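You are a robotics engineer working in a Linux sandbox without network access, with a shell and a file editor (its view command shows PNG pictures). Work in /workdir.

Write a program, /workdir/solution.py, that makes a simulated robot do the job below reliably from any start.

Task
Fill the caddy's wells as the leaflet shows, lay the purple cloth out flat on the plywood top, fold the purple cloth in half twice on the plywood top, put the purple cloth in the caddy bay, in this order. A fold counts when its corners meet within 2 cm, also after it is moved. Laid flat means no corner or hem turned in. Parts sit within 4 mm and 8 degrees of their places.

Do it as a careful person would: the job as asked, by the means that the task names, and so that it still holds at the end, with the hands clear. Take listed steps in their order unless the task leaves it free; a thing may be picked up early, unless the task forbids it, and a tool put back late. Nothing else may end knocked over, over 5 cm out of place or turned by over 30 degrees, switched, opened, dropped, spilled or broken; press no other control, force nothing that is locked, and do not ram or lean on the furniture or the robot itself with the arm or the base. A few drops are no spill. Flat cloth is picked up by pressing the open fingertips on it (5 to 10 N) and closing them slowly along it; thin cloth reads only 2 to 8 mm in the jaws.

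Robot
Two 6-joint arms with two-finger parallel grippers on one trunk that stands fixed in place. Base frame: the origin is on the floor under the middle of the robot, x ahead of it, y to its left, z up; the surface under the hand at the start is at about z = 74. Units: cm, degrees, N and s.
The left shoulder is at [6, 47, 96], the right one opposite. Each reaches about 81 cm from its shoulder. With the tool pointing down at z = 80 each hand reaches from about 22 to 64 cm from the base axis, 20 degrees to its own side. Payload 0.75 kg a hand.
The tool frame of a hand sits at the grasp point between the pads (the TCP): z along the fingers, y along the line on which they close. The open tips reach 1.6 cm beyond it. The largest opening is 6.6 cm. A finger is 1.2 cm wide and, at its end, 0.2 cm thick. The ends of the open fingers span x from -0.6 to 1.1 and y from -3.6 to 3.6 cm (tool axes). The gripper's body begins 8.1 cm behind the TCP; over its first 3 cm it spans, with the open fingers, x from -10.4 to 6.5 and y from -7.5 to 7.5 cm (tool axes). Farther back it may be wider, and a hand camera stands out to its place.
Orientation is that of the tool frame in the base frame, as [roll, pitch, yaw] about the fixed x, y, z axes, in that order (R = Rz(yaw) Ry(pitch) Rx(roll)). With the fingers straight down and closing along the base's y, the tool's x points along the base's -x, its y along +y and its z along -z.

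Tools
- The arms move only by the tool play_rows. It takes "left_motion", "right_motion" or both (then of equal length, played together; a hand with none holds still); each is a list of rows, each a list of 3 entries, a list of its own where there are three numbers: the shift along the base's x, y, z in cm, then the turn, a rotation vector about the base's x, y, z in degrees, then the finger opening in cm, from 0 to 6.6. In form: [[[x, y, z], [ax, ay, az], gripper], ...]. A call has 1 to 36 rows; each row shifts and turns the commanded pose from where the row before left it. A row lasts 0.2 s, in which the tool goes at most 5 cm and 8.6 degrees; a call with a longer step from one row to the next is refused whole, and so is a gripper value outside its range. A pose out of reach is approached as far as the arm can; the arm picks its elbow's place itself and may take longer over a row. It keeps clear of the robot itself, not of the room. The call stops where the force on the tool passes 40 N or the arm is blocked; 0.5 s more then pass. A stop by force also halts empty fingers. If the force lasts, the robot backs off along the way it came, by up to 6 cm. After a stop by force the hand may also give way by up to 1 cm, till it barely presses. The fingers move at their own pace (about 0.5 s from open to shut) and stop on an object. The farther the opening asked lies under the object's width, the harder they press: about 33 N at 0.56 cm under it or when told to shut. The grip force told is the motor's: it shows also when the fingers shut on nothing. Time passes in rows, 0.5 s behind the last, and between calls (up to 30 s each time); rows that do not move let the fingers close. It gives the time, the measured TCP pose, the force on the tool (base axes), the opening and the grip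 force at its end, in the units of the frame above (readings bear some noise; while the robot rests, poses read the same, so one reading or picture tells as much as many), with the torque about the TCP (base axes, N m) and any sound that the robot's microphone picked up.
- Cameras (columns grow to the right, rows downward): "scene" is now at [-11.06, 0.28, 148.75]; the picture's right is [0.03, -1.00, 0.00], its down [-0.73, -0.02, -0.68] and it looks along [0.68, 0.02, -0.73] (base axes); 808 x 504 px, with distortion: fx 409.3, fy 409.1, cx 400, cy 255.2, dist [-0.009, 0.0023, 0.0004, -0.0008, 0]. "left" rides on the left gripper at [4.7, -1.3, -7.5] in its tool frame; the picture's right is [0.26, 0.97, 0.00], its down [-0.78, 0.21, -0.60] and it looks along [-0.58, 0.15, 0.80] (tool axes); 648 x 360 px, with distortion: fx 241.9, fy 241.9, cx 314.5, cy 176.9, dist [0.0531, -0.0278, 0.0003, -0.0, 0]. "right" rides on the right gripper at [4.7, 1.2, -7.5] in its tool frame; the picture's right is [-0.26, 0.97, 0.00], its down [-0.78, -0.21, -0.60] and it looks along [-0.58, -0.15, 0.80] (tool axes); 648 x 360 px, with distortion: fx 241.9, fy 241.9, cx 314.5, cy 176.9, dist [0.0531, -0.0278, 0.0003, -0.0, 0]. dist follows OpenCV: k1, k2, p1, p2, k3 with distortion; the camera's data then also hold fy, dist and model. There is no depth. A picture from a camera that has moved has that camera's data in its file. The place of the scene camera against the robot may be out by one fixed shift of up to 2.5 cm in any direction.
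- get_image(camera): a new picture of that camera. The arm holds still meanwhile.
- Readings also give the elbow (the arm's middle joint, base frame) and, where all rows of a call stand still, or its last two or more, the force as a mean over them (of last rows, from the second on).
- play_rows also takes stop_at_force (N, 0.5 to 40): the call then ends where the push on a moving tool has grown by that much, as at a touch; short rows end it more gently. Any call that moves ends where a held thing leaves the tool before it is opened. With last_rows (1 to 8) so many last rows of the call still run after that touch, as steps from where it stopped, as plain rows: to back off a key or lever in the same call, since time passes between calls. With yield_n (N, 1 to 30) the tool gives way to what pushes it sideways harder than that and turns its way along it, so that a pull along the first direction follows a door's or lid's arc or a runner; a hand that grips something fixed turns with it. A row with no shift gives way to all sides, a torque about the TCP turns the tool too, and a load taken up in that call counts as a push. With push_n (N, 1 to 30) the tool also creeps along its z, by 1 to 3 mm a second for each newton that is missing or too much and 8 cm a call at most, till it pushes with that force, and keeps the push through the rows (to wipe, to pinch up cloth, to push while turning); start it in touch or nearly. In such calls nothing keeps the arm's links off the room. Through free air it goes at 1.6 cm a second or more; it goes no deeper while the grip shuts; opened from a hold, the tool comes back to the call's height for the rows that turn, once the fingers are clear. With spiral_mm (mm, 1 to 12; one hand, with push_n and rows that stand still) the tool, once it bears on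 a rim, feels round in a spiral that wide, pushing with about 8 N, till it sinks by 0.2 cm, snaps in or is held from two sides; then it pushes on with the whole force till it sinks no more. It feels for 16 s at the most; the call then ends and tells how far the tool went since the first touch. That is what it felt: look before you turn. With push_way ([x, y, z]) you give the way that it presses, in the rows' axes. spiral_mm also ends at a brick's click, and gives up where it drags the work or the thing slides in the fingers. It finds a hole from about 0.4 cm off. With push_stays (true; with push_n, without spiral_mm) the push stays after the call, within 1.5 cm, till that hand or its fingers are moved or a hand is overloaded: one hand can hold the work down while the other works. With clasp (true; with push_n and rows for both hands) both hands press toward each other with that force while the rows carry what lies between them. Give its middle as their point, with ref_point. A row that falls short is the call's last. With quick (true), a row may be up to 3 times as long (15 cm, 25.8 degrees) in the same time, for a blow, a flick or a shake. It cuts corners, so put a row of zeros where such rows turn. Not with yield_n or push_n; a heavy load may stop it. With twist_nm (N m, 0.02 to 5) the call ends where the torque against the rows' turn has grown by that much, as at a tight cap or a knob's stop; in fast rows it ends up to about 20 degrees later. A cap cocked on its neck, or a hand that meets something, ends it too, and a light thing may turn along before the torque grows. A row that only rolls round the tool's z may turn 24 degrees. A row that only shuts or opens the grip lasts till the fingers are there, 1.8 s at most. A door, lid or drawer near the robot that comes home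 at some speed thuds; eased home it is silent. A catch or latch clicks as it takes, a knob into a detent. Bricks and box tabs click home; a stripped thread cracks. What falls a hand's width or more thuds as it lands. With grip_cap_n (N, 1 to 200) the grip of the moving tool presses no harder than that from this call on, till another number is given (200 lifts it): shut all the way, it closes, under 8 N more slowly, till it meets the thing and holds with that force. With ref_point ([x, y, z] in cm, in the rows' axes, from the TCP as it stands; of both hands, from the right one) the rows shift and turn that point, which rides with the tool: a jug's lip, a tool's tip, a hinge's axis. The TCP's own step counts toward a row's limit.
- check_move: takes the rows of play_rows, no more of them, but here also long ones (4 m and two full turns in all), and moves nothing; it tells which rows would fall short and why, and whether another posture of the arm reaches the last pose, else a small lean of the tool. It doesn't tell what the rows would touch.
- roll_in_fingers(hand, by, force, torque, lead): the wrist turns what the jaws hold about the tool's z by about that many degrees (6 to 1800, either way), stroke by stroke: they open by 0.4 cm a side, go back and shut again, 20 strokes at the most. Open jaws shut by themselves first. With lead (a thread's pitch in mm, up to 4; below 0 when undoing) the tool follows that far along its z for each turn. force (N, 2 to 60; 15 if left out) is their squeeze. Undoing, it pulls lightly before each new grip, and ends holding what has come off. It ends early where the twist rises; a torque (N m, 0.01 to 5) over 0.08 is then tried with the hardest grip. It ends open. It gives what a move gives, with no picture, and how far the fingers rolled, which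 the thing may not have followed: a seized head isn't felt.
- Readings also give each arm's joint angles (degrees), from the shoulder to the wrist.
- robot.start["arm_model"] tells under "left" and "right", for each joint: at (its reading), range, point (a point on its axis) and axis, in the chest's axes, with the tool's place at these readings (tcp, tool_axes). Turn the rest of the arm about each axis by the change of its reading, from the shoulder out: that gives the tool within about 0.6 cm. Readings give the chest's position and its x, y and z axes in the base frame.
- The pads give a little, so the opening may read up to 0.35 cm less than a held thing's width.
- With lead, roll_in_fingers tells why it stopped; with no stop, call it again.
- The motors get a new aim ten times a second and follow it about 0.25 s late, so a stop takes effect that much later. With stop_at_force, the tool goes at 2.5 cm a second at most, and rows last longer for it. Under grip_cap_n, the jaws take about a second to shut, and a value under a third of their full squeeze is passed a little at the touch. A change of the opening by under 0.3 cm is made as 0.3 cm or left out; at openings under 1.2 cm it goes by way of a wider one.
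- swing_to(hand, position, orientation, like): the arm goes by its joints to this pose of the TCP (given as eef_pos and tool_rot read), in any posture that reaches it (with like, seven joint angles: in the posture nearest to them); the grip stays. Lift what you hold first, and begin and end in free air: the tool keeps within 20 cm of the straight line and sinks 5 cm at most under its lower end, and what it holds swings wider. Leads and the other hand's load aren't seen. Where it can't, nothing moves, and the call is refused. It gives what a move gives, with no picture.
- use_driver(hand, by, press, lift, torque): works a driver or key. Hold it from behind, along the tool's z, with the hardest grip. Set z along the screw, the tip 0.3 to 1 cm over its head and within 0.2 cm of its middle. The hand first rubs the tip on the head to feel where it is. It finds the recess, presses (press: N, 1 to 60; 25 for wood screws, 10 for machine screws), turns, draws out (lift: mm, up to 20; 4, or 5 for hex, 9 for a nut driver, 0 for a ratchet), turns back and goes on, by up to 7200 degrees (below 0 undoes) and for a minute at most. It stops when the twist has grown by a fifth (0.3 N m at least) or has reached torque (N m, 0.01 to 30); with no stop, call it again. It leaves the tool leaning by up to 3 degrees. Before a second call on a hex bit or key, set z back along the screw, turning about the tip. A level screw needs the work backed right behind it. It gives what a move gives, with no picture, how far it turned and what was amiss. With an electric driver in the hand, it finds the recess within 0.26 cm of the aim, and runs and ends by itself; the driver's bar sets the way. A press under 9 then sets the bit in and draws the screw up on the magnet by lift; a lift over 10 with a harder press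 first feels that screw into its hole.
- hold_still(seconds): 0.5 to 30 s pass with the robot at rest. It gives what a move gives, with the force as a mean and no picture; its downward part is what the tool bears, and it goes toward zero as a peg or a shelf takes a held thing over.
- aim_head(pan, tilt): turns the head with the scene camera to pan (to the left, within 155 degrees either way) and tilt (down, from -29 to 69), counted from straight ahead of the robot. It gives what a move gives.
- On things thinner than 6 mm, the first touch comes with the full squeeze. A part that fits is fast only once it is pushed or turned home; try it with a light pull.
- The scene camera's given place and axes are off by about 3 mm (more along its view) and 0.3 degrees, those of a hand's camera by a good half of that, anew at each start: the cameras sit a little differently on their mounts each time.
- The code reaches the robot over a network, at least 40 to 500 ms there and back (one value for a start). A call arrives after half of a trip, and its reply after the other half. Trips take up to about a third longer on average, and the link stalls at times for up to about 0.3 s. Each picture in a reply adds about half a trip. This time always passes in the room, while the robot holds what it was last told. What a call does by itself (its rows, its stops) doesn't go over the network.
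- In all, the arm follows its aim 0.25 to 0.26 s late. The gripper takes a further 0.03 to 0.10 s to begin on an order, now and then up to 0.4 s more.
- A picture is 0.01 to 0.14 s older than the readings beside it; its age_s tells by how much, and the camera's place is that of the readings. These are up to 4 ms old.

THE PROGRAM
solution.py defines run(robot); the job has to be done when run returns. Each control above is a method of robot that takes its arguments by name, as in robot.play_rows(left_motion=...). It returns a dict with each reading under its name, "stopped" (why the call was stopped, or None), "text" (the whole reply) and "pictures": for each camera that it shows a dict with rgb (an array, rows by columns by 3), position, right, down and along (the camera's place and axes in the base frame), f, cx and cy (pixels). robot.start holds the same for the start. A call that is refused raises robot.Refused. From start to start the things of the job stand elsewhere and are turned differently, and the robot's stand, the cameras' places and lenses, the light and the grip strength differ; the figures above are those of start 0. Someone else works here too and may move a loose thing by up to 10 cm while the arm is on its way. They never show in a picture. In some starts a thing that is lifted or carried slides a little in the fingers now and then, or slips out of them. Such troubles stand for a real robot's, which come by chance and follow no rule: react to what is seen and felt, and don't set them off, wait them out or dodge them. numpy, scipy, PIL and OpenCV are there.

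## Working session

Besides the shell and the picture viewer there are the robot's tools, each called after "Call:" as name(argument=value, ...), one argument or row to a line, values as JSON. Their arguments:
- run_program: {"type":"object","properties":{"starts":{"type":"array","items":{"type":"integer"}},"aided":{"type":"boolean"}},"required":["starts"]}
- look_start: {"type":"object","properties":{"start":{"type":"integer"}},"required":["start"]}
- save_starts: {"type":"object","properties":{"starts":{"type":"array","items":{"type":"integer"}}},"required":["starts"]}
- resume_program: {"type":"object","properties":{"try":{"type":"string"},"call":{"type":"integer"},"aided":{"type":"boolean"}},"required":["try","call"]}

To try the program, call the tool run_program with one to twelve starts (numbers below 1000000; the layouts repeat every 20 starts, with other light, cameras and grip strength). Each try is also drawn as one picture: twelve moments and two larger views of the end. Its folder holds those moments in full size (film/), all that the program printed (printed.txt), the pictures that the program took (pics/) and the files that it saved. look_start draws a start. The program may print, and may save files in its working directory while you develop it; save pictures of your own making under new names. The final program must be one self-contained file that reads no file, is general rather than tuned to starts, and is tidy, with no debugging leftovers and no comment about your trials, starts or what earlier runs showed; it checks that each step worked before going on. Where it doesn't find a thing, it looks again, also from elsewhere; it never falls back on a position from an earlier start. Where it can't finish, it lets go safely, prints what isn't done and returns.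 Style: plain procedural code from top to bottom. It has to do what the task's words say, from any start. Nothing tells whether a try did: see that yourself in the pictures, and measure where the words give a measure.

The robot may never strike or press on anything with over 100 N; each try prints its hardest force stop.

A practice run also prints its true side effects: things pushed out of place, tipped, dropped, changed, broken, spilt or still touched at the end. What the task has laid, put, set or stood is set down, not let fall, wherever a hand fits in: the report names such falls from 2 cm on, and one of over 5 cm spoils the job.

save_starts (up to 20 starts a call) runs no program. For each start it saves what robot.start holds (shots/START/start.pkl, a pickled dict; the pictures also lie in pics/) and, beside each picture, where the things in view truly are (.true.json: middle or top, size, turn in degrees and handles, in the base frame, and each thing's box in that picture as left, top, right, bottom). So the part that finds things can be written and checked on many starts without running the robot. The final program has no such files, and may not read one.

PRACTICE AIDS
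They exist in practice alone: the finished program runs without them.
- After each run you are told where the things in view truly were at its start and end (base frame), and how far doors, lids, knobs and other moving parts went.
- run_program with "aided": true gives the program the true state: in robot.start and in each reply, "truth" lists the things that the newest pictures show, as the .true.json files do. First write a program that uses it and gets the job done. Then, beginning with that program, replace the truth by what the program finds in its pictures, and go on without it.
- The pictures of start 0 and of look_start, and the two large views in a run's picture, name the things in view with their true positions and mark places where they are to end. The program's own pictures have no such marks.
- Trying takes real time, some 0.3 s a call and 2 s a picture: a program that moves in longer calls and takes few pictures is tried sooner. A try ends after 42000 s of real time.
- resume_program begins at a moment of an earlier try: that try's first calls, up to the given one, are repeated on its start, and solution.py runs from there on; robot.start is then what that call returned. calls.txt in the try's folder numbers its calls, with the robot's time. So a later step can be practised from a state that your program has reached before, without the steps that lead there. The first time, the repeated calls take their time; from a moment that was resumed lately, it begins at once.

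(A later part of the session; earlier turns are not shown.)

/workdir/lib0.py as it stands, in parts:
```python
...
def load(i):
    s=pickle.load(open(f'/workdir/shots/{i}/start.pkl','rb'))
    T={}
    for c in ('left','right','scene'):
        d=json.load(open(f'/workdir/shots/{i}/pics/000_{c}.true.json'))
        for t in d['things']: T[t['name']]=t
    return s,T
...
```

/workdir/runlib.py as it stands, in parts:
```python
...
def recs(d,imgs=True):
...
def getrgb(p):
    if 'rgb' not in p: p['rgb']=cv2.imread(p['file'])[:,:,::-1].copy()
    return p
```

```bash
cd /workdir && for s in 61 64 67 72 66; do echo == $s; cut -c1-200 runs/035_start$s/log.txt | grep -E "\] plan|in by 0.8|slipped|seated\?|survey|^.* load red" | sed -e "s/, 'caddy'.*//" | awk '/in by/{printf "   >%s %s %s %s %s %s %s\n",$7,$12,$13,$14,$15,$16,$17;next}{print}' | cut -c1-150 | grep -v "seated" ; done | head -150
```

```text
== 61
[20 30 92] survey {'blue': ([-0.06, -0.09, 0.0], 0, 0), 'red': ([-0.19, 0.23, 0.0], 0, 9), 'teal': ([-0.09, -0.12, 0.0], 0, 0), 'green': ([0.51, -0.27
[20 30 92] plan tin {'cost': 5.255140949557253, 'grasp': (4.25, 46, 300), 'turn': 90, 'spot': None} least 0.01 3.58
   >0.34 ([-0.01, -0.02, 2.2], 0, 0 
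[40 62 199] plan blue {'cost': 4.195053482411415, 'grasp': (6.3999999999999995, 32, 15), 'turn': 15, 'spot': None} least 0.54 3.35
[50 78 265] load slipped? (71, 0.7171717171717171) (71, 0.7171717171717171) [0.05, -0.0, -0.02] [0.11, -0.03, -0.0]
   >0.1 ([0.19, 0.01, 1.9], 1, 0 
[62 92 341] plan green {'cost': 8.492074279669618, 'grasp': (4.3999999999999995, 53, 270), 'turn': 90, 'spot': None} least 0.03 6.14
[75 111 415] load slipped? (14, 0.22950819672131148) (17, 0.288135593220339) [-0.21, 0.12, -0.4] [0.03, 0.0, -0.03]
[79 116 439] load slipped? (11, 0.18032786885245902) (17, 0.20987654320987653) [0.34, 0.05, -1.24] [-0.02, 0.01, 0.02]
   >0.62 ([-0.3, -0.17, 2.6], 1, 8 
[83 121 464] load slipped? (13, 0.22413793103448276) (52, 0.5306122448979592) [1.08, -0.14, 0.2] [0.05, -11.21, 0.05]
   >0.53 ([-0.5, -0.07, 2.5], 2, 7 
[87 126 492] load slipped? (13, 0.21311475409836064) (29, 0.453125) [-0.03, -0.19, 0.3] [-0.01, -1.88, 0.04]
   >0.5 ([-0.5, -0.17, 2.5], 4, 6 
[91 132 520] load slipped? (13, 0.21311475409836064) (47, 0.49473684210526314) [1.19, -0.1, 0.33] [-0.04, -11.77, 0.04]
   >0.4 ([-0.1, 0.03, 2.5], 5, 6 
[96 139 559] load slipped? (30, 0.5) (30, 0.5) [-0.24, -0.14, 0.06] [-0.03, 0.01, 0.04]
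   >0.59 ([-0.1, 0.13, 2.7], 8, 4 
[100 144 590] load slipped? (34, 0.5666666666666667) (39, 0.6964285714285714) [-0.64, -0.05, 0.27] [-0.0, 5.88, 0.02]
   >0.35 ([-0.2, -0.07, 2.4], 8, 5 
[106 156 662] load slipped? (15, 0.25) (32, 0.6037735849056604) [-0.75, -0.1, 0.19] [-0.12, 9.91, 0.06]
[108 159 682] load slipped? (30, 0.5555555555555556) (32, 0.5925925925925926) [-0.06, -0.0, 0.04] [-0.02, 0.04, 0.0]
[111 166 707] plan green {'cost': 8.064215047360488, 'grasp': (4.3999999999999995, 53, 270), 'turn': 90, 'spot': None} least 0.03 6.14
[124 182 781] load slipped? (33, 0.5409836065573771) (42, 0.7) [0.19, 0.04, -0.25] [-0.05, -0.0, 0.0]
[128 187 807] load slipped? (31, 0.5254237288135594) (40, 0.7017543859649122) [-0.25, 0.1, 0.03] [0.12, -0.05, -0.07]
   >0.56 ([0.1, -0.07, 2.5], 1, -5 
[132 193 840] load slipped? (39, 0.65) (46, 0.7540983606557377) [0.17, -0.05, 0.07] [0.07, -2.99, -0.02]
   >0.63 ([0.3, -0.07, 2.5], 3, -3 
[136 198 875] load slipped? (37, 0.6166666666666667) (48, 0.75) [0.42, -0.03, -0.04] [-0.03, -7.15, 0.03]
   >0.58 ([-0.0, -0.07, 2.5], 1, -3 
[140 204 904] load slipped? (43, 0.7049180327868853) (52, 0.8813559322033898) [-0.11, -0.07, 0.09] [-0.01, 1.96, -0.02]
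   >0.67 ([0.5, 0.03, 2.6], 2, -3 
   >0.62 ([0.2, 0.33, 2.5], 1, -3 
[148 214 946] load slipped? (37, 0.6271186440677966) (47, 0.8103448275862069) [-0.15, -0.05, 0.07] [-0.12, 2.5, 0.03]
   >0.65 ([0.1, -0.17, 2.5], 1, -2 
[153 224 984] load slipped? (43, 0.7288135593220338) (49, 0.8596491228070176) [-0.15, -0.03, 0.05] [-0.18, 2.08, 0.06]
[158 234 1024] plan green {'cost': 8.070054174433476, 'grasp': (4.3999999999999995, 53, 270), 'turn': 90, 'spot': None} least 0.04 6.14
[171 250 1083] load slipped? (28, 0.45161290322580644) (50, 0.78125) [0.3, -0.05, -0.08] [-0.01, 0.0, 0.01]
[175 255 1105] load slipped? (46, 0.71875) (45, 0.703125) [0.0, -0.0, 0.1] [0.02, 0.01, -0.03]
   >0.15 ([-0.0, -0.07, 2.0], 1, -1 
[180 263 1141] plan red {'cost': 9.182778463491605, 'grasp': (9.25, 0, 15), 'turn': 15, 'spot': array([ 46.75254709, -10.30792388,  74.4       ])} lea
[189 280 1204] load red [0.09, 0.02, -0.12] [0.04, 0.05, 0.39] (69, 0.8214285714285714) ([0.04, 0.07, 0.01], 1, -1)
[191 282 1216] load red [0.01, -0.01, -0.04] [0.01, 0.09, 0.06] (68, 0.8095238095238095) ([0.04, 0.07, -0.04], 0, 0)
[194 288 1242] plan red {'cost': 5.022969195710916, 'grasp': (5.000000000000001, 46, 0), 'turn': 0, 'spot': None} least 0.04 3.43
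[203 300 1303] load red [0.12, -0.04, -0.04] [0.03, 0.07, 0.03] (69, 0.8961038961038961) ([-0.13, 0.04, 0.2], 1, -1)
[206 305 1329] load red [-0.01, 0.01, 0.0] [0.04, 0.01, 0.02] (67, 0.8701298701298701) ([-0.09, -0.04, 0.1], 0, 0)
   >-0.06 ([0.09, -0.01, 1.7], 1, 0 
[211 313 1364] plan teal {'cost': 4.172931616421135, 'grasp': (5.2, 24, 315), 'turn': 105, 'spot': None} least 0.03 3.0
   >-0.18 ([-0.11, 0.01, 1.7], 0, 0 
[230 342 1494] plan white {'cost': 5.869571292745741, 'grasp': (4.8, 32, 180), 'turn': 180, 'spot': None} least 0.54 2.44
[232 347 1511] plan white {'cost': 7.087585480920294, 'grasp': (4.8, 16, 270), 'turn': 180, 'spot': None} least 0.36 2.44
   >0.04 ([-0.11, 0.14, 1.8], 1, 0 
[249 372 1610] plan orange {'cost': 3.4130105443198016, 'grasp': (6.25, 16, 15), 'turn': 45, 'spot': None} least 0.01 3.04
   >-0.01 ([-0.11, 0.13, 1.8], 1, 0 
== 64
[20 31 94] survey {'blue': ([0.01, 0.06, 0.0], 0, 0), 'red': ([0.41, -0.24, 0.0], 0, 3), 'teal': ([0.16, -0.34, 0.0], 0, 0), 'green': ([0.31, -0.14, 0
[20 31 95] plan tin {'cost': 5.1209832396115, 'grasp': (4.25, 53, 300), 'turn': 120, 'spot': None} least 0.01 3.23
   >0.81 ([0.09, 0.08, 2.5], 0, 0 
   >0.16 ([-0.11, -0.12, 1.8], 0, 0 
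[44 72 241] plan blue {'cost': 4.0493969606346445, 'grasp': (6.3999999999999995, 32, 30), 'turn': 15, 'spot': None} least 0.2 3.25
[53 85 301] load slipped? (68, 0.7311827956989247) (68, 0.7311827956989247) [-0.05, -0.02, 0.07] [0.17, 0.03, 0.0]
[57 89 325] load slipped? (66, 0.717391304347826) (66, 0.7252747252747253) [-0.02, 0.01, -0.0] [0.12, 0.05, 0.0]
[60 92 338] load slipped? (66, 0.7252747252747253) (66, 0.7252747252747253) [-0.02, 0.01, -0.0] [0.11, 0.03, 0.0]
   >0.1 ([-0.01, 0.11, 1.8], 0, 0 
[65 99 363] plan green {'cost': 4.594159971488614, 'grasp': (4.3999999999999995, 32, 270), 'turn': 180, 'spot': None} least 0.02 3.09
[67 103 376] plan green {'cost': 4.586193931651845, 'grasp': (4.3999999999999995, 32, 90), 'turn': 0, 'spot': None} least 0.01 3.09
[76 121 442] load slipped? (39, 0.47560975609756095) (42, 0.4883720930232558) [0.5, -0.06, -0.54] [0.02, 0.02, -0.01]
[79 125 462] load slipped? (48, 0.5925925925925926) (51, 0.6296296296296297) [0.24, 0.02, 0.0] [-0.01, 0.07, 0.04]
   >0.09 ([-0.1, -0.07, 2.1], 0, 0 
[84 133 499] plan red {'cost': 10.931110421441968, 'grasp': (9.25, 0, 30), 'turn': 15, 'spot': array([40.4342231 , -3.33515985, 74.4       ])} least 0
[93 147 557] load red [-0.01, 0.02, 0.14] [0.17, -0.02, 0.3] (81, 0.9759036144578314) ([0.01, -0.08, 0.23], 0, 0)
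[95 150 571] load red [0.01, 0.01, 0.01] [0.13, -0.06, -0.03] (81, 0.9759036144578314) ([-0.01, -0.09, 0.17], 0, 1)
[98 155 599] plan red {'cost': 6.761553048788615, 'grasp': (6.82, 53, 0), 'turn': 0, 'spot': None} least 0.03 4.93
[100 159 617] plan red {'cost': 6.720809689867673, 'grasp': (6.82, 53, 0), 'turn': 0, 'spot': None} least 0.02 4.93
[102 162 628] plan red {'cost': 6.754537179476193, 'grasp': (6.82, 53, 0), 'turn': 0, 'spot': None} least 0.02 4.93
[111 174 685] load slipped? (49, 0.6447368421052632) (53, 0.6973684210526315) [-0.12, -0.17, 0.16] [0.0, 0.04, 0.0]
[111 174 685] load red [-0.11, -0.17, 0.16] [0.0, 0.05, -0.01] (49, 0.6447368421052632) ([0.33, -0.16, 0.17], 0, -7)
[114 178 708] load slipped? (49, 0.6447368421052632) (50, 0.6578947368421053) [-0.0, -0.0, -0.0] [-0.0, 0.03, 0.0]
[114 178 708] load red [-0.01, 0.0, -0.0] [-0.0, 0.03, -0.0] (49, 0.6447368421052632) ([0.24, -0.11, 0.03], 0, -7)
   >0.83 ([-0.01, -0.01, 2.6], 2, 7 
[118 184 732] load slipped? (46, 0.6052631578947368) (71, 0.8160919540229885) [-0.38, -0.01, 0.03] [0.06, 1.63, -0.0]
[118 184 732] load red [-0.38, -0.01, 0.03] [0.06, 1.63, -0.0] (71, 0.8160919540229885) ([0.04, -0.09, 0.01], 2, -7)
[121 187 752] load red [-0.02, 0.0, 0.01] [0.05, 0.05, 0.01] (71, 0.8255813953488372) ([0.03, -0.16, 0.05], 1, -7)
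   >0.8 ([-0.01, 0.09, 2.5], 3, 6 
[125 192 780] load slipped? (56, 0.6363636363636364) (51, 0.7846153846153846) [-0.38, 0.03, 0.03] [0.12, 4.25, -0.02]
[125 192 780] load red [0.0, 0.04, 0.09] [0.12, 0.0, -0.01] (56, 0.6363636363636364) ([0.09, -0.09, 0.07], 4, -6)
   >0.8 ([-0.21, -0.01, 2.5], 5, 6 
[129 197 811] load slipped? (39, 0.48148148148148145) (47, 0.734375) [-0.57, 0.03, 0.07] [0.12, 4.74, -0.03]
[129 197 811] load red [-0.57, 0.03, 0.07] [0.12, 4.74, -0.03] (47, 0.734375) ([-0.04, -0.12, 0.06], 6, -6)
[132 201 828] load red [-0.01, 0.01, 0.02] [0.09, 0.02, -0.01] (49, 0.765625) ([-0.04, -0.09, 0.12], 2, -5)
   >0.97 ([0.39, 0.19, 2.6], 0, 6 
[136 206 858] load red [0.01, 0.01, 0.0] [0.06, -0.01, 0.01] (52, 0.8125) ([-0.03, -0.04, 0.03], 1, -6)
   >0.99 ([0.09, 0.49, 2.6], 1, 6 
[140 211 883] load red [0.02, -0.0, -0.01] [-0.02, 0.02, 0.02] (56, 0.875) ([-0.05, -0.14, 0.06], 1, -6)
   >0.87 ([-0.01, -0.01, 2.5], 1, 6 
[144 218 920] load red [0.03, 0.02, -0.09] [0.02, 0.03, -0.01] (57, 0.8769230769230769) ([0.06, -0.11, 0.16], 1, -5)
[146 222 933] load red [-0.08, -0.01, -0.02] [-0.05, 0.03, -0.0] (52, 0.8125) ([-0.04, -0.1, -0.05], 1, -5)
[149 228 950] plan red {'cost': 6.730095236216038, 'grasp': (6.82, 53, 0), 'turn': 0, 'spot': None} least 0.01 4.92
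[158 239 988] load red [0.09, -0.06, 0.01] [-0.08, 0.02, -0.0] (61, 0.8243243243243243) ([-0.07, -0.06, 0.07], 0, 0)
[161 244 1009] load red [-0.04, -0.01, 0.09] [-0.03, 0.07, -0.0] (66, 0.9041095890410958) ([-0.16, -0.03, 0.04], 1, 0)
   >0.23 ([0.09, 0.09, 2.0], 0, 0 
[167 253 1040] plan teal {'cost': 4.001948747839907, 'grasp': (5.2, 24, 75), 'turn': 345, 'spot': None} least 0.02 2.91
   >-0.19 ([-0.11, 0.01, 1.6], 0, 0 
[184 281 1139] plan white {'cost': 3.21637379270967, 'grasp': (4.8, 8, 0), 'turn': 0, 'spot': None} least 0.2 2.54
   >0.66 ([0.19, 0.14, 2.5], 1, 0 
   >0.29 ([0.09, 0.04, 2.1], 1, 0 
[206 312 1275] plan orange {'cost': 3.2945047614253684, 'grasp': (6.25, 16, 30), 'turn': 30, 'spot': None} least 0.17 2.96
   >0.03 ([-0.01, 0.03, 1.7], 0, 0 
== 67
[20 33 96] survey {'blue': ([1.0, -0.32, 0.0], 0, 0), 'red': ([-0.2, 0.03, 0.0], 0, 11), 'teal': ([-0.0, -0.07, 0.0], 0, 0), 'green': ([0.35, -0.32, 0
[20 33 96] plan tin {'cost': 3.4831385048092045, 'grasp': (4.25, 39, 15), 'turn': 30, 'spot': None} least 0.94 2.21
   >0.01 ([-0.11, -0.02, 1.8], 1, 0 
[38 62 188] plan blue {'cost': 3.2327676637300815, 'grasp': (6.3999999999999995, 16, 30), 'turn': 15, 'spot': None} least 0.01 2.89
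[40 66 205] plan blue {'cost': 3.230304453270793, 'grasp': (6.3999999999999995, 16, 30), 'turn': 15, 'spot': None} least 0.01 2.89
[49 78 262] load slipped? (67, 0.6979166666666666) (67, 0.6979166666666666) [-0.08, 0.1, 0.0] [-0.04, -0.11, -0.0]
   >-0.02 ([-0.11, 0.11, 1.8], 1, 0 
[57 90 326] plan green {'cost': 7.0537826235098855, 'grasp': (8.649999999999999, 0, 315), 'turn': 60, 'spot': array([29.57225282, -5.1791785 , 74.4   
[59 95 343] plan green {'cost': 8.665081805519726, 'grasp': (8.649999999999999, 0, 300), 'turn': 150, 'spot': array([29.57225282, -5.1791785 , 74.4   
[73 116 433] plan green {'cost': 2.717707020025725, 'grasp': (4.3999999999999995, 8, 270), 'turn': 180, 'spot': None} least 0.0 2.46
[82 129 489] load slipped? (62, 0.7294117647058823) (69, 0.8023255813953488) [-0.07, 0.09, -0.18] [-0.06, 0.13, 0.02]
   >0.06 ([-0.2, -0.07, 2.1], 1, 0 
[90 140 547] plan red {'cost': 3.80841088889729, 'grasp': (5.000000000000001, 24, 180), 'turn': 180, 'spot': None} least 0.01 2.89
[92 145 567] plan red {'cost': 3.8854699108524833, 'grasp': (5.000000000000001, 24, 180), 'turn': 180, 'spot': None} least 0.04 2.89
[101 159 636] load slipped? (56, 0.6153846153846154) (69, 0.75) [0.14, 0.14, -0.36] [0.24, -0.14, -0.03]
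[101 159 636] load red [0.1, 0.14, -0.03] [0.2, -0.08, 0.02] (56, 0.6153846153846154) ([0.01, -0.03, 0.39], 1, 0)
[104 163 658] load slipped? (59, 0.6555555555555556) (65, 0.6701030927835051) [0.04, 0.02, -1.0] [0.11, -0.2, -0.0]
[104 163 658] load red [-0.0, 0.02, -0.01] [0.09, -0.07, 0.02] (59, 0.6555555555555556) ([0.02, -0.12, 0.32], 1, 0)
   >1.02 ([0.09, 0.19, 2.5], 2, 0 
[108 168 686] load slipped? (64, 0.7032967032967034) (74, 0.8043478260869565) [0.1, 0.01, -0.17] [-0.03, -1.48, -0.04]
[108 168 686] load red [-0.02, 0.01, 0.02] [0.08, -0.06, 0.04] (64, 0.7032967032967034) ([-0.04, -0.06, 0.3], 1, 0)
   >-0.08 ([-0.11, -0.01, 1.4], 1, 0 
[113 176 721] plan teal {'cost': 3.4890431554566734, 'grasp': (5.2, 0, 45), 'turn': 255, 'spot': None} least 0.02 2.9
[122 192 794] load slipped? (33, 0.5409836065573771) (39, 0.5571428571428572) [0.04, 0.04, -0.95] [-0.13, -0.11, -0.0]
[125 196 813] load slipped? (35, 0.5932203389830508) (34, 0.576271186440678) [0.02, -0.01, -0.01] [-0.11, -0.02, -0.0]
   >0.66 ([0.29, 0.41, 2.6], 1, 0 
[129 201 846] load slipped? (42, 0.7) (42, 0.7) [-0.01, -0.02, 0.02] [-0.13, -0.01, -0.0]
   >0.67 ([0.19, 0.41, 2.6], 2, 0 
[133 207 880] load slipped? (37, 0.6065573770491803) (45, 0.7377049180327869) [-0.11, 0.02, 0.16] [-0.17, -0.7, -0.0]
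   >0.68 ([0.09, 0.51, 2.6], 2, 0 
[137 213 905] load slipped? (40, 0.6666666666666666) (39, 0.7222222222222222) [0.54, 0.05, 0.18] [-0.05, -4.74, -0.01]
   >0.56 ([0.19, 0.11, 2.4], 1, 0 
[141 218 930] load slipped? (41, 0.6721311475409836) (39, 0.7222222222222222) [0.58, 0.04, 0.15] [-0.03, -4.89, -0.0]
   >0.7 ([0.29, 0.51, 2.6], 2, 0 
[145 224 952] load slipped? (38, 0.6333333333333333) (41, 0.6833333333333333) [0.05, -0.01, -0.04] [-0.06, 0.0, -0.0]
   >0.02 ([-0.01, 0.11, 1.9], 1, 0 
[150 232 989] plan white {'cost': 78.4677070596904, 'grasp': (4.8, 32, 0), 'turn': 0, 'spot': None} least 75.37 2.58
   >0.79 ([0.09, 0.14, 2.4], 4, 0 
   >0.87 ([0.19, -0.06, 2.5], 0, 0 
[171 269 1131] load slipped? (31, 0.7209302325581395) (41, 0.9534883720930233) [0.1, 0.02, -0.5] [0.01, -3.04, 0.04]
```

```bash
cd /workdir && cat rv.py && python3 rv.py 2 1.3 runs/035_start62:82,89,93,133,137,178 && sed -n 1,189p src/partsee.py | sed -n 100,189p; cat src/items.py
```

```text
# rv.py cols scale RUNDIR:rec[@x0,y0,x1,y1] ... : raw pictures of given records
from dev0 import *
cols,sc=int(sys.argv[1]),float(sys.argv[2]);out=[];C={}
for a in sys.argv[3:]:
    a,*crop=a.split('@');d,ii=a.split(':')
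    R=C.setdefault(d,None) or recs('runs/'+d,False);C[d]=R
    for i in ii.split(','):
        for c,p in R[int(i)]['reply']['pictures'].items():
            im=getrgb(p)['rgb']
            if crop: x0,y0,x1,y1=map(int,crop[0].split(','));im=im[y0:y1,x0:x1]
            im=cv2.resize(im,None,fx=sc,fy=sc,interpolation=cv2.INTER_CUBIC);im=np.clip(im*(170/max(np.percentile(im.mean(2),90),1)),0,255).astype(np.uint8)
            cv2.putText(im,'%s/%s %s'%(d[9:],i,c),(3,12),0,.45,(255,255,0),1);out.append(im)
grid(out,cols)


# --------------------------------------------------------------- the parts

# Each part is a stack of pieces: (diameter or two side lengths, foot, top, radius of the edges).
PARTS = {"tin": [((5.6,), 0.0, 3.75, 0.17), ((5.62,), 3.75, 4.8, 0.05)],
         "blue": [((4.48,), 0.0, 9.2, 0.2), ((4.18,), 9.2, 11.2, 0.14)],
         "green": [((3.8, 3.8), 0.0, 7.25, 0.4), ((2.1,), 7.25, 9.2, 0.08)],
         "red": [((2.6, 5.0), 0.0, 7.82, 0.38), ((2.1,), 7.82, 9.8, 0.1)],
         "teal": [((3.39,), 0.0, 8.0, 0.22), ((2.1,), 8.0, 10.0, 0.12)],
         "orange": [((2.48,), 0.0, 4.8, 0.2), ((2.1,), 4.8, 6.8, 0.08)],
         "white": [((4.2, 2.2), 0.0, 5.8, 0.33)]}


def piece_distance(piece, local):
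    """Signed distance from points, in the part's own axes, to one piece of it."""
    size, foot, top, _ = piece
    rise = np.abs(local[..., 2] - (foot + top) / 2) - (top - foot) / 2
    if len(size) == 1:
        gaps = np.stack([np.hypot(local[..., 0], local[..., 1]) - size[0] / 2, rise], -1)
    else:
        gaps = np.stack([np.abs(local[..., 0]) - size[0] / 2, np.abs(local[..., 1]) - size[1] / 2, rise], -1)
    return np.linalg.norm(np.maximum(gaps, 0), axis=-1) + np.minimum(gaps.max(-1), 0)


def piece_corners(piece):
    size, foot, top, _ = piece
    if len(size) == 1:
        ring = [direction(turn) * size[0] / 2 for turn in range(0, 360, 20)]
    else:
        ring = [(a * size[0] / 2, b * size[1] / 2) for a in (-1, 1) for b in (-1, 1)]
    return np.array([at_height(point, z) for point in ring for z in (foot, top)])


def piece_outline(piece, eye, step):
    """The outline of one piece, and its top rim if that is sharp, as seen from eye, with outward normals."""
    size, foot, top, radius = piece
    core = np.array(size) - 2 * radius
    low, high = foot + radius, top - radius
    found = []
    for z, way in ((low, -1), (high, 1)):
        rim = rim_edges((0, 0), core, z, step)
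        side_seen = np.sum((eye - rim[:, :3]) * rim[:, 6:9], 1) > 0
        rim[:, 8] = way
        found.append(rim[side_seen != (way * (eye[2] - z) > 0)])
    if radius < 0.06 and eye[2] > high:
        found.append(rim[side_seen] * [1, 1, 1, 1, 1, 1, 1, 1, -1])
    if len(size) == 1:
        spread = math.degrees(math.acos(min(1.0, core[0] / 2 / max(math.hypot(eye[0], eye[1]), 1e-6))))
        posts = [direction(heading(eye) + side * spread) * core[0] / 2 for side in (-1, 1) if spread > 0]
    else:
        posts = [np.array([a, b]) * core / 2 for a in (-1, 1) for b in (-1, 1)
                 if (a * eye[0] > core[0] / 2) != (b * eye[1] > core[1] / 2)]
    found += [line_edges(at_height(post, low), at_height(post, high), at_height(unit(post), 0), step) for post in posts]
    edges = np.vstack(found)
    normal = np.cross(edges[:, 3:6], eye - edges[:, :3])
    normal *= (np.sign(np.sum(normal * edges[:, 6:9], 1)) / np.linalg.norm(normal, axis=1))[:, None]
    return np.hstack([edges[:, :3] + radius * normal, edges[:, 3:6], normal])


def part_outline(name, pos, rot, eye, step=0.25):
    """The visible outlines of a part's pieces, in the base frame."""
    eye = rot.T @ (eye - pos)
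    pieces = PARTS[name]
    found = []
    for piece in pieces:
        edges = piece_outline(piece, eye, step)
        way = eye - edges[:, :3]
        way /= np.linalg.norm(way, axis=1, keepdims=True)
        sight = edges[:, None, :3] + way[:, None] * np.arange(0.1, 9, 0.3)[:, None]
        for other in pieces:
            if other is not piece:
                keep = piece_distance(other, sight).min(1) > -0.02
                edges, sight = edges[keep], sight[keep]
        found.append(edges)
    edges = np.vstack(found).reshape(-1, 3, 3) @ rot.T
    edges[:, 0] += pos
    return edges.reshape(-1, 9)


def blot_part(mask, cam, name, pos, rot, grow=0):
    for piece in PARTS[name]:
        blot(mask, cam, pos + piece_corners(piece) @ rot.T, grow)


def fit_part(cam, name, pos, rot, spread, reaches=(6, 4, 2.5, 2), pivot=0.0, start=None, above=-np.inf):
    """Lay a part's outline on the picture by a shift and a turn about its axis' point at height pivot.

    Outline points below the height above are left out. Gives its pose, the number of outline points that agree and their share."""
    colours = cv2.GaussianBlur(cam["rgb"].astype(np.float32), (0, 0), 0.6)
    prior = np.diag(1 / np.asarray(spread, float) ** 2)

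    def placed(c):
        turned = rot_vec(c[3:]) @ rot
        return pos + c[:3] + (rot - turned)[:, 2] * pivot, turned

    change = np.zeros(6) if start is None else np.array(start, float)
    for reach in reaches:
        now_pos, now_rot = placed(change)
        edges = part_outline(name, now_pos, now_rot, cam["pos"])
        pixels, normals = edge_pixels(cam, edges)
        use = visible(cam, pixels) & (edges[:, 2] > above) & ((edges[:, :3] - cam["pos"]) @ cam["axes"][2] > 1.5)
        if use.sum() < 12:
            return pos, rot, 0, 0.0
        steps, values = profiles(colours, pixels[use], normals[use], reach)
        offset, height = best_peak(steps, np.linalg.norm(values[:, 4:] - values[:, :-4], axis=2))
        contrast = height / (np.linalg.norm(values, axis=2).mean(1) + 20)
        weights = np.clip((contrast - 0.04) / 0.15, 0, 1) * 0.5
        local = (edges[use, :3] - now_pos) @ now_rot

        def pixels_of(c):
            trial_pos, trial_rot = placed(c)
            return project(cam, trial_pos + local @ trial_rot.T)

        change, _, miss = solve_edges(pixels_of, change, pixels[use] + normals[use] * offset[:, None],
                                      normals[use], weights, prior, np.zeros(6), 0.5 * reach)
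    agree = (np.abs(miss) < 1.0) & (contrast > 0.08)
    fit_part.last = (edges[use], pixels[use] + normals[use] * offset[:, None], normals[use], weights, miss)  # DEV
    return *placed(change), int(agree.sum()), float(agree.mean())Traceback (most recent call last):
  File "/workdir/rv.py", line 6, in <module>
    R=C.setdefault(d,None) or recs('runs/'+d,False);C[d]=R
                              ~~~~^^^^^^^^^^^^^^^^^
  File "/workdir/runlib.py", line 4, in recs
    with open(d+'/rec.pkl','rb') as f:
         ~~~~^^^^^^^^^^^^^^^^^^^
FileNotFoundError: [Errno 2] No such file or directory: 'runs/runs/035_start62/rec.pkl'
```

```bash
cd /workdir && grep -E "approached (green|red|white)|closed|at grasp|load (green|red|white)" runs/035_start61/log.txt | sed -n 7,40p | cut -c1-170; cat jobat.py; cat jobs.py; nproc; python3 rv.py 2 1.2 035_start62:82,89,93,133,137,178
```

```text
[72 106 392] closed 3.75 3.8
[75 111 415] load green [-0.03, 0.14, 0.05] [0.02, 0.0, -0.02] (14, 0.22950819672131148) ([0.52, 0.27, 0.01], 0, -7)
[79 116 439] load green [-0.01, -0.03, 0.05] [0.02, 0.0, 0.0] (11, 0.18032786885245902) ([0.61, 0.1, -0.0], 0, -7)
[83 121 464] load green [-0.06, 0.09, -0.16] [-0.01, -0.0, 0.0] (13, 0.22413793103448276) ([0.56, 0.23, -0.29], 1, -7)
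[87 126 492] load green [0.01, -0.07, -0.08] [-0.01, -0.02, 0.03] (13, 0.21311475409836064) ([0.53, 0.06, -0.23], 3, -6)
[91 132 520] load green [0.0, -0.08, -0.03] [0.05, 0.0, 0.0] (13, 0.21311475409836064) ([0.5, 0.02, -0.18], 4, -6)
[96 139 559] load green [-0.22, -0.14, 0.06] [-0.01, 0.02, 0.02] (30, 0.5) ([0.21, -0.1, -0.12], 8, -4)
[100 144 590] load green [-0.02, -0.01, 0.01] [-0.06, 0.03, 0.04] (34, 0.5666666666666667) ([0.21, -0.07, -0.18], 9, -4)
[106 156 662] load green [-0.75, -0.1, 0.19] [-0.12, 9.91, 0.06] (32, 0.6037735849056604) ([-0.02, -0.19, -0.16], 17, 0)
[108 159 682] load green [-0.05, -0.0, 0.04] [-0.02, 0.04, 0.0] (30, 0.5555555555555556) ([-0.16, -0.27, -0.2], 7, -1)
[119 174 737] approached green ([0.14, -0.14, -0.05], 0, 7)
[120 176 745] at grasp [-0.08, 0.02, 0.09] [-0.3, 1.8, 3.5]
[121 178 755] closed 3.75 3.8
[124 182 781] load green [0.08, 0.07, 0.0] [0.05, 0.01, -0.03] (33, 0.5409836065573771) ([0.32, -0.08, -0.01], 0, 6)
[128 187 807] load green [-0.25, 0.1, 0.03] [0.12, -0.05, -0.07] (40, 0.7017543859649122) ([-0.0, 0.02, -0.08], 0, 6)
[132 193 840] load green [0.07, -0.05, 0.04] [0.0, -0.04, 0.02] (39, 0.65) ([0.07, 0.02, -0.01], 2, 4)
[136 198 875] load green [0.04, -0.04, 0.02] [0.02, -0.04, 0.0] (37, 0.6166666666666667) ([0.13, -0.02, -0.01], 2, 4)
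[140 204 904] load green [-0.11, -0.07, 0.09] [-0.01, 1.96, -0.02] (52, 0.8813559322033898) ([0.14, -0.09, -0.01], 1, 3)
[144 209 925] load green [-0.01, -0.04, 0.04] [-0.04, 0.08, -0.02] (48, 0.8135593220338984) ([0.08, -0.03, 0.05], 1, 3)
[148 214 946] load green [-0.15, -0.05, 0.07] [-0.12, 2.5, 0.03] (47, 0.8103448275862069) ([0.17, -0.09, 0.09], 1, 3)
[153 224 984] load green [0.0, -0.03, -0.0] [-0.17, 0.06, 0.05] (43, 0.7288135593220338) ([0.07, -0.09, 0.15], 1, 2)
[155 228 1002] load green [-0.01, -0.01, -0.01] [-0.13, 0.05, 0.03] (48, 0.8135593220338984) ([0.07, -0.06, 0.08], 1, 3)
[166 242 1049] approached green ([-0.15, 0.11, 0.05], 0, 1)
[167 244 1055] at grasp [-0.04, 0.07, -0.04] [0.2, 2.4, 4.8]
[168 245 1061] closed 3.6 3.8
[171 250 1083] load green [0.3, -0.05, -0.08] [-0.01, 0.0, 0.01] (50, 0.78125) ([0.11, -0.02, -0.02], 1, 1)
[175 255 1105] load green [0.0, -0.0, 0.1] [0.02, 0.01, -0.03] (46, 0.71875) ([0.07, -0.08, 0.06], 0, 1)
[184 272 1166] approached red ([-0.17, -0.05, -0.06], 0, 0)
[185 274 1172] at grasp [0.03, 0.04, 0.21] [-12.4, -2.7, 2.2]
[186 275 1177] closed 2.0 2.1
[189 280 1204] load red [0.09, 0.02, -0.12] [0.04, 0.05, 0.39] (69, 0.8214285714285714) ([0.04, 0.07, 0.01], 1, -1)
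[191 282 1216] load red [0.01, -0.01, -0.04] [0.01, 0.09, 0.06] (68, 0.8095238095238095) ([0.04, 0.07, -0.04], 0, 0)
[198 293 1266] approached red ([-0.25, -0.03, 0.11], 0, -1)
[199 295 1272] at grasp [0.01, 0.07, -0.03] [-6.2, -6.5, 4.4]
# jobat.py run:recindex ... -> tmp/res.py with the job as it was after that record; prints the call number to resume from
import sys,os,pickle,base64,numpy as np,traceback
from runlib import *
class Stop(BaseException): pass
def job_at(d,n):
    R=recs('/workdir/runs/'+d,False);G={}
    exec(compile(open('/workdir/runs/%s/solution.py'%d).read(),'s.py','exec'),G)
    def give(r):
        for p in r['reply']['pictures'].values():
            if 'file' in p: getrgb(p)
        return r['reply']
    class Rb:
        class Refused(Exception): pass
        k=0
        def __getattr__(s,name):
            def call(**a):
                s.k+=1
                if s.k>n: raise Stop()
                assert R[s.k]['name']==name,(s.k,name,R[s.k]['name'])
                return give(R[s.k])
            return call
    rb=Rb();rb.start=give(R[0]);here=os.getcwd();os.chdir('/tmp')
    if os.path.exists('log.txt'): os.remove('log.txt')
    found={}
    def tracer(frame,event,arg):
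        if event=='return' and frame.f_code.co_name in('new_job','resumed'): found['job']=arg
    sys.setprofile(tracer)
    try: G['run'](rb)
    except Stop: pass
    finally: sys.setprofile(None);os.chdir(here)
    job=found['job'];truth=job.pop('robot').truth
    calls=len(open('/workdir/runs/%s/calls.txt'%d).read().strip().split('\n'))
    return job,truth,calls-(len(R)-1)+n
if __name__=='__main__':
    out={}
    for a in sys.argv[1:]:
        d,n=a.split(':');job,truth,call=job_at(d,int(n))
        out[tuple(truth['caddy bay']['top'][:2])]=job;print(d,'resume at call',call,truth['purple cloth'])
    open('tmp/res.py','w').write('''
import base64 as _b64
_JOBS = %r


def resumed(robot):
    jobs = _pickle.loads(_b64.b64decode(_JOBS))
    bay = np.array(robot.truth['caddy bay']['top'][:2])
    job = jobs[min(jobs, key=lambda k: np.linalg.norm(bay - k))]
    job['robot'] = robot
    return job
'''%base64.b64encode(pickle.dumps(out)).decode())
# cached calibrated jobs of runs; look(d, rec) -> job with a fake robot that returns that record
from dev0 import *
import os,re,ast,jobat
def job_of(d):
    f='/workdir/tmp/job_%s.pkl'%d
    if not os.path.exists(f):
        L=open('/workdir/runs/%s/log.txt'%d).read().split('\n')
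        n=[int(l[1:].split()[0]) for l in L if '] SEE' in l][0]
        job,truth,call=jobat.job_at(d,n-1);pickle.dump(job,open(f,'wb'))
    return pickle.load(open(f,'rb'))
class Fake:
    def __init__(s,r): s.r=r
    def get_image(s,camera):
        getrgb(s.r['reply']['pictures'][camera]);return s.r['reply']
def at(job,R,i):
    for k in range(i,0,-1):
        if 'left_eef_pos' in R[k]['reply']: take_readings(job,R[k]['reply']);break
    job['robot']=Fake(R[i]);return job
def arr(l): return np.array(ast.literal_eval(re.search(r'\[\[.*\]\]',l).group(0)))
def logof(d): return open('/workdir/runs/%s/log.txt'%d).read().split('\n')
def recno(l): return int(l[1:].split()[0])
2
```

View /workdir/tmp/a.png

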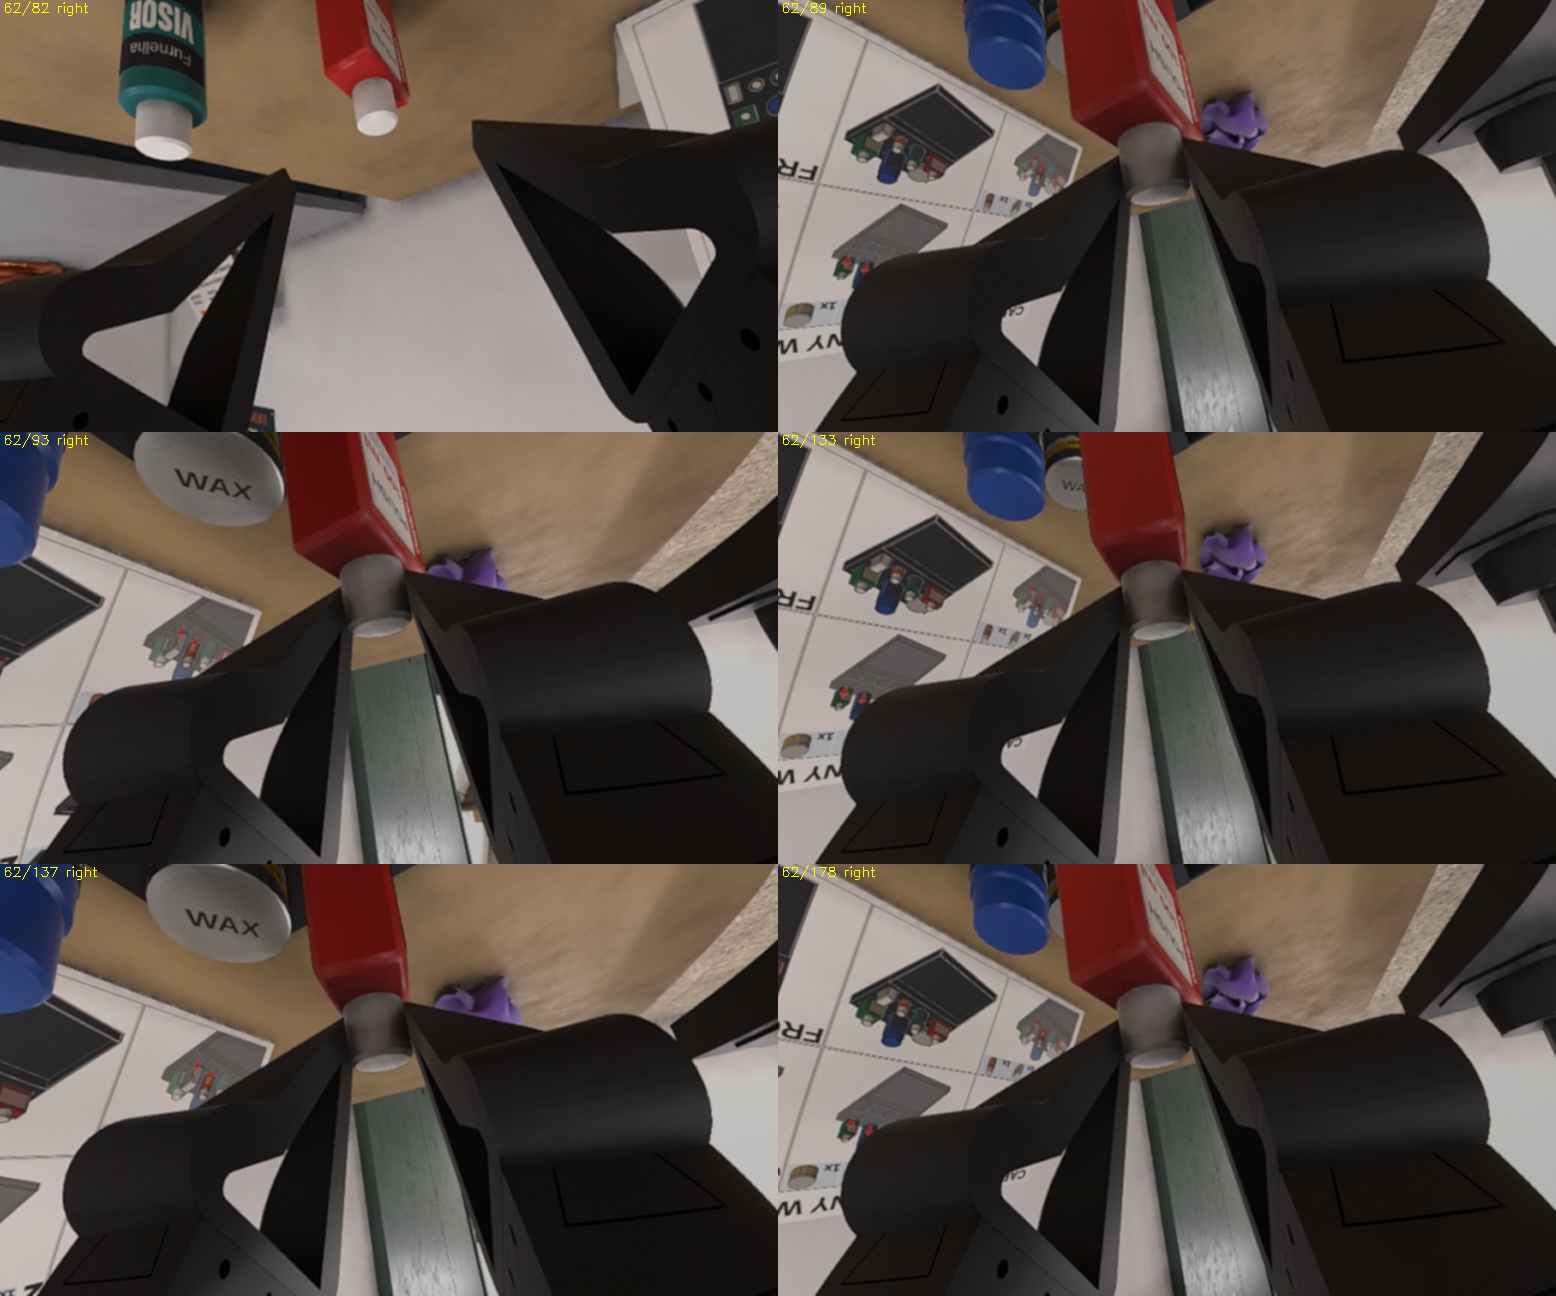

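```bash
cd /workdir && cat > t70.py <<'EOF'
# dump the inputs of measure_load / refine_part with the truth: t70.py RUNDIR
import sys,os,pickle,copy,numpy as np,time
from runlib import *
class Stop(BaseException): pass
d=sys.argv[1]
R=recs('/workdir/runs/'+d,False);G={}
exec(compile(open('/workdir/runs/%s/solution.py'%d).read(),'s.py','exec'),G)
def give(r):
    for p in r['reply']['pictures'].values():
        if 'file' in p: getrgb(p)
    return r['reply']
class Rb:
    class Refused(Exception): pass
    k=0
    def __getattr__(s,name):
        def call(**a):
            s.k+=1
            if s.k>=len(R): raise Stop()
            assert R[s.k]['name']==name,(s.k,name,R[s.k]['name'])
            return give(R[s.k])
        return call
rb=Rb();rb.start=give(R[0]);os.makedirs('/tmp/w_'+d,exist_ok=True);os.chdir('/tmp/w_'+d)
out=[];ml=G['measure_load'];rp=G['refine_part'];tp=G['take_part'];n=[0]
def truth(job,name): return copy.deepcopy(job['robot'].truth.get(G['_NAMES'][name]))
def measure_load(job,cam,load,*a):
    r=ml(job,cam,load,*a)
    out.append(dict(kind='load',run=d,rec=rb.k,take=n[0],cam=cam,load=load,args=a,res=r,tool=G['tool_pose'](job,'right'),opening=job['right']['opening'],truth=truth(job,load[0]),shift=G['_shift'](job),caddy=copy.deepcopy(job['caddy']),tcaddy=copy.deepcopy(job['robot'].truth.get('care kit caddy'))))
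    return r
def take_part(job,name,plan):
    n[0]+=1;pose=job['loose'][name];t=truth(job,name);r=tp(job,name,plan)
    out.append(dict(kind='take',run=d,rec=rb.k,take=n[0],name=name,plan=plan,pose=pose,res=r,opening=job['right']['opening'],truth=t,shift=G['_shift'](job)))
    return r
def refine_part(job,cam,name,*a):
    r=rp(job,cam,name,*a)
    if name in('red','green','white'):
        out.append(dict(kind='refine',run=d,rec=rb.k,take=n[0]+1,name=name,cam=cam,args=a,res=r,truth=truth(job,name),shift=G['_shift'](job),job=copy.deepcopy({k:v for k,v in job.items() if k in('loose','seated','caddy','table','light')})))
    return r
G.update(measure_load=measure_load,take_part=take_part,refine_part=refine_part)
try: G['run'](rb)
except Stop: pass
except AssertionError as e: print('diverged',e)
pickle.dump(out,open('/workdir/tmp/ml_%s.pkl'%d,'wb'));print(d,len(out),rb.k,len(R))
EOF
export OMP_NUM_THREADS=1 OPENBLAS_NUM_THREADS=1; time (ls runs | grep -E "^(035|024)_" | xargs -P 2 -n 1 python3 t70.py); sed -n 100,189p src/partsee.py; du -sh tmp/ml_*|tail -3
```

```text
024_start23 30 152 153
024_start22 43 223 224
024_start26 31 151 152
024_start30 34 161 162
024_start32 34 158 159
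024_start33 33 159 160
024_start34 46 194 195
024_start35 30 154 155
024_start36 34 162 163
024_start38 32 158 159
024_start4 43 180 181
024_start7 31 161 162
Not done: the cloth is untouched, for the left hand couldn't see the caddy
035_start61 66 293 294
Not done: the cloth is untouched, and these parts are not in their wells: red
035_start62 90 355 356
Not done: the cloth is untouched, for the left hand couldn't see the caddy
035_start66 32 175 176
Not done: the cloth is untouched, for the left hand couldn't see the caddy
035_start64 54 253 254
Not done: the cloth is untouched, for the left hand couldn't see the caddy
035_start72 41 222 223
Not done: the cloth is untouched, for the left hand couldn't see the caddy
035_start67 44 227 228
    evidence *= ((inside_top(job, spots) > -2) & (clearance(job, spots, name) > -2)).reshape(evidence.shape)
    peaks = np.argwhere((evidence == ndimage.maximum_filter(evidence, 7)) & (evidence > max(0.3 * evidence.max(), 2e-4)))
    return sorted(((evidence[i, j] / evidence.max(), (xs[i], ys[j])) for i, j in peaks), reverse=True)[:3]


def ground_at(job, pos):
    in_bay = bay_distance(caddy_local(job, at_height(pos, job["table"] + 1.0))) < 0
    return job["table"] + BAY_FLOOR * in_bay


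def colour_shares(classes, cam, name, pos, rot):
    """How much of the part's visible outline is filled with its own colour, and how much with anything but wood."""
    mask = np.zeros_like(classes)
    blot_part(mask, cam, name, pos, rot)
    classes = classes[(cv2.erode(mask, np.ones((3, 3))) > 0) & (classes != UNSEEN)]
    if len(classes) < 25:
        return 0.0, 0.0
    return float(np.mean(np.isin(classes, COLOUR.get(name, (GREY, PALE))))), float(np.mean(classes != WOOD))


def coarse_shift(cam, classes, name, pos, rot, doubt):
    """The shift on the top and the turn, within doubt, at which the part's outline meets the most edges."""
    image = np.dstack([np.log(cv2.GaussianBlur(cam["rgb"].astype(np.float32), (0, 0), 1.0) + 15),
                       cv2.GaussianBlur((classes == WOOD) * np.float32(1), (0, 0), 1.0)])
    steps = np.linspace(-doubt, doubt, 2 * int(doubt / 0.16) + 1)
    shifts = lattice(steps, steps, [0])
    middle = pos + rot[:, 2] * PARTS[name][-1][2] / 2
    turnable = part_symmetry(name) > 0 or rot[2, 2] < 0.5
    best = (-np.inf, np.zeros(6))
    for turn in np.arange(-3, 4) * min(10.0, 7 * doubt) if turnable else (0,):
        edges = part_outline(name, middle + rot_z(turn) @ (pos - middle), rot_z(turn) @ rot, cam["pos"], 0.35)
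        normals = edge_pixels(cam, edges)[1]
        pixels = project(cam, edges[:, :3] + shifts[:, None])
        step = sample(image, pixels + 2 * normals) - sample(image, pixels - 2 * normals)
        merit = np.minimum(np.linalg.norm(step[..., :3], axis=2) / 0.4, 1) + step[..., 3]
        score = np.mean(np.where(visible(cam, pixels), merit, 0.4), 1)
        if score.max() > best[0]:
            best = (score.max(), np.r_[shifts[np.argmax(score)], 0, 0, turn])
    return best[1]


def behind_others(job, cam, name, pos):
    """The camera with the parts that stand nearer to it than pos marked as hiding what is behind them."""
    hidden = cam["hidden"].copy() if "hidden" in cam else np.zeros(cam["rgb"].shape[:2], np.uint8)
    for other, (other_pos, other_rot) in part_poses(job, name).items():
        if np.linalg.norm((other_pos - cam["pos"])[:2]) < np.linalg.norm((pos - cam["pos"])[:2]):
            blot_part(hidden, cam, other, other_pos, other_rot, 2)
    return dict(cam, hidden=hidden)


def refine_part(job, cam, name, pos, rot, doubt):
    """The pose of a resting part, thought to be within doubt cm of the given one; None if the picture doesn't bear it out."""
    cam = behind_others(job, cam, name, pos)
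    length, lying = PARTS[name][-1][2], rot[2, 2] < 0.5
    ground = ground_at(job, pos + rot[:, 2] * length / 2)
    classes = colour_classes(cam)
    spread = [doubt, doubt, 0.15, 0.3, 0.3, 20 if part_symmetry(name) or lying else 1e-3]
    fits = []
    for rolled in (rot, rot @ rot_z(90))[:1 + (lying and part_symmetry(name) == 180)]:
        foot = at_height(pos, ground - min(np.min(piece_corners(piece) @ rolled[2]) for piece in PARTS[name]))
        fits.append(fit_part(cam, name, foot, rolled, spread, (4, 3, 2, 2), length / 2,
                             coarse_shift(cam, classes, name, foot, rolled, doubt)))
    pos, rot, count, share = max(fits, key=lambda fit: fit[3])
    own, filled = colour_shares(classes, cam, name, pos, rot)
    note("refine", name, pos, heading(rot[:, 0]), [fit[2:] for fit in fits], own, filled)
    coloured = own > 0.55 if name == "white" else own > 0.04 or (share > 0.7 and name in ("tin", "orange"))
    return (pos, rot) if count >= 25 and share > 0.48 and filled > 0.55 and coloured else None


def search_parts(job, cams, names):
    """Find these parts anew, anywhere on the top, from several pictures at once."""
    xs, ys = (np.arange(low, high, 1.0) for low, high in zip(job["top"].min(0) - 2, job["top"].max(0) + 2))
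    views = [search_view(job, cam) for cam in cams]
    for name in names:
        job["loose"].pop(name, None)
        job["seated"].discard(name)
    for name in [name for name in SEARCH_ORDER if name in names]:
        for cam, classes in zip(cams, views):
            known = np.zeros_like(classes)
            for other, pose in part_poses(job).items():
                blot_part(known, cam, other, *pose, 1)
            classes[(known > 0) & np.isin(classes, (DARK, GREY, PALE))] = UNSEEN
        best = (0.72, None)
        for share, spot in likely_spots(job, name, class_volumes(job, cams, views, xs, ys), xs, ys):
            for lying in (False, True):
                score, *pose = best_resting_pose(job, name, cams, views, np.array(spot), lying)
                note("search", name, share, lying, score, pose[0])
                best = max(best, (score + 0.15 * share - 0.06 * lying, tuple(pose)), key=lambda found: found[0])
        if best[1]:
            job["loose"][name] = best[1]
22M	tmp/ml_035_start66.pkl
33M	tmp/ml_035_start67.pkl
29M	tmp/ml_035_start72.pkl
real	3m12.272s
user	6m10.997s
sys	0m5.332s
```

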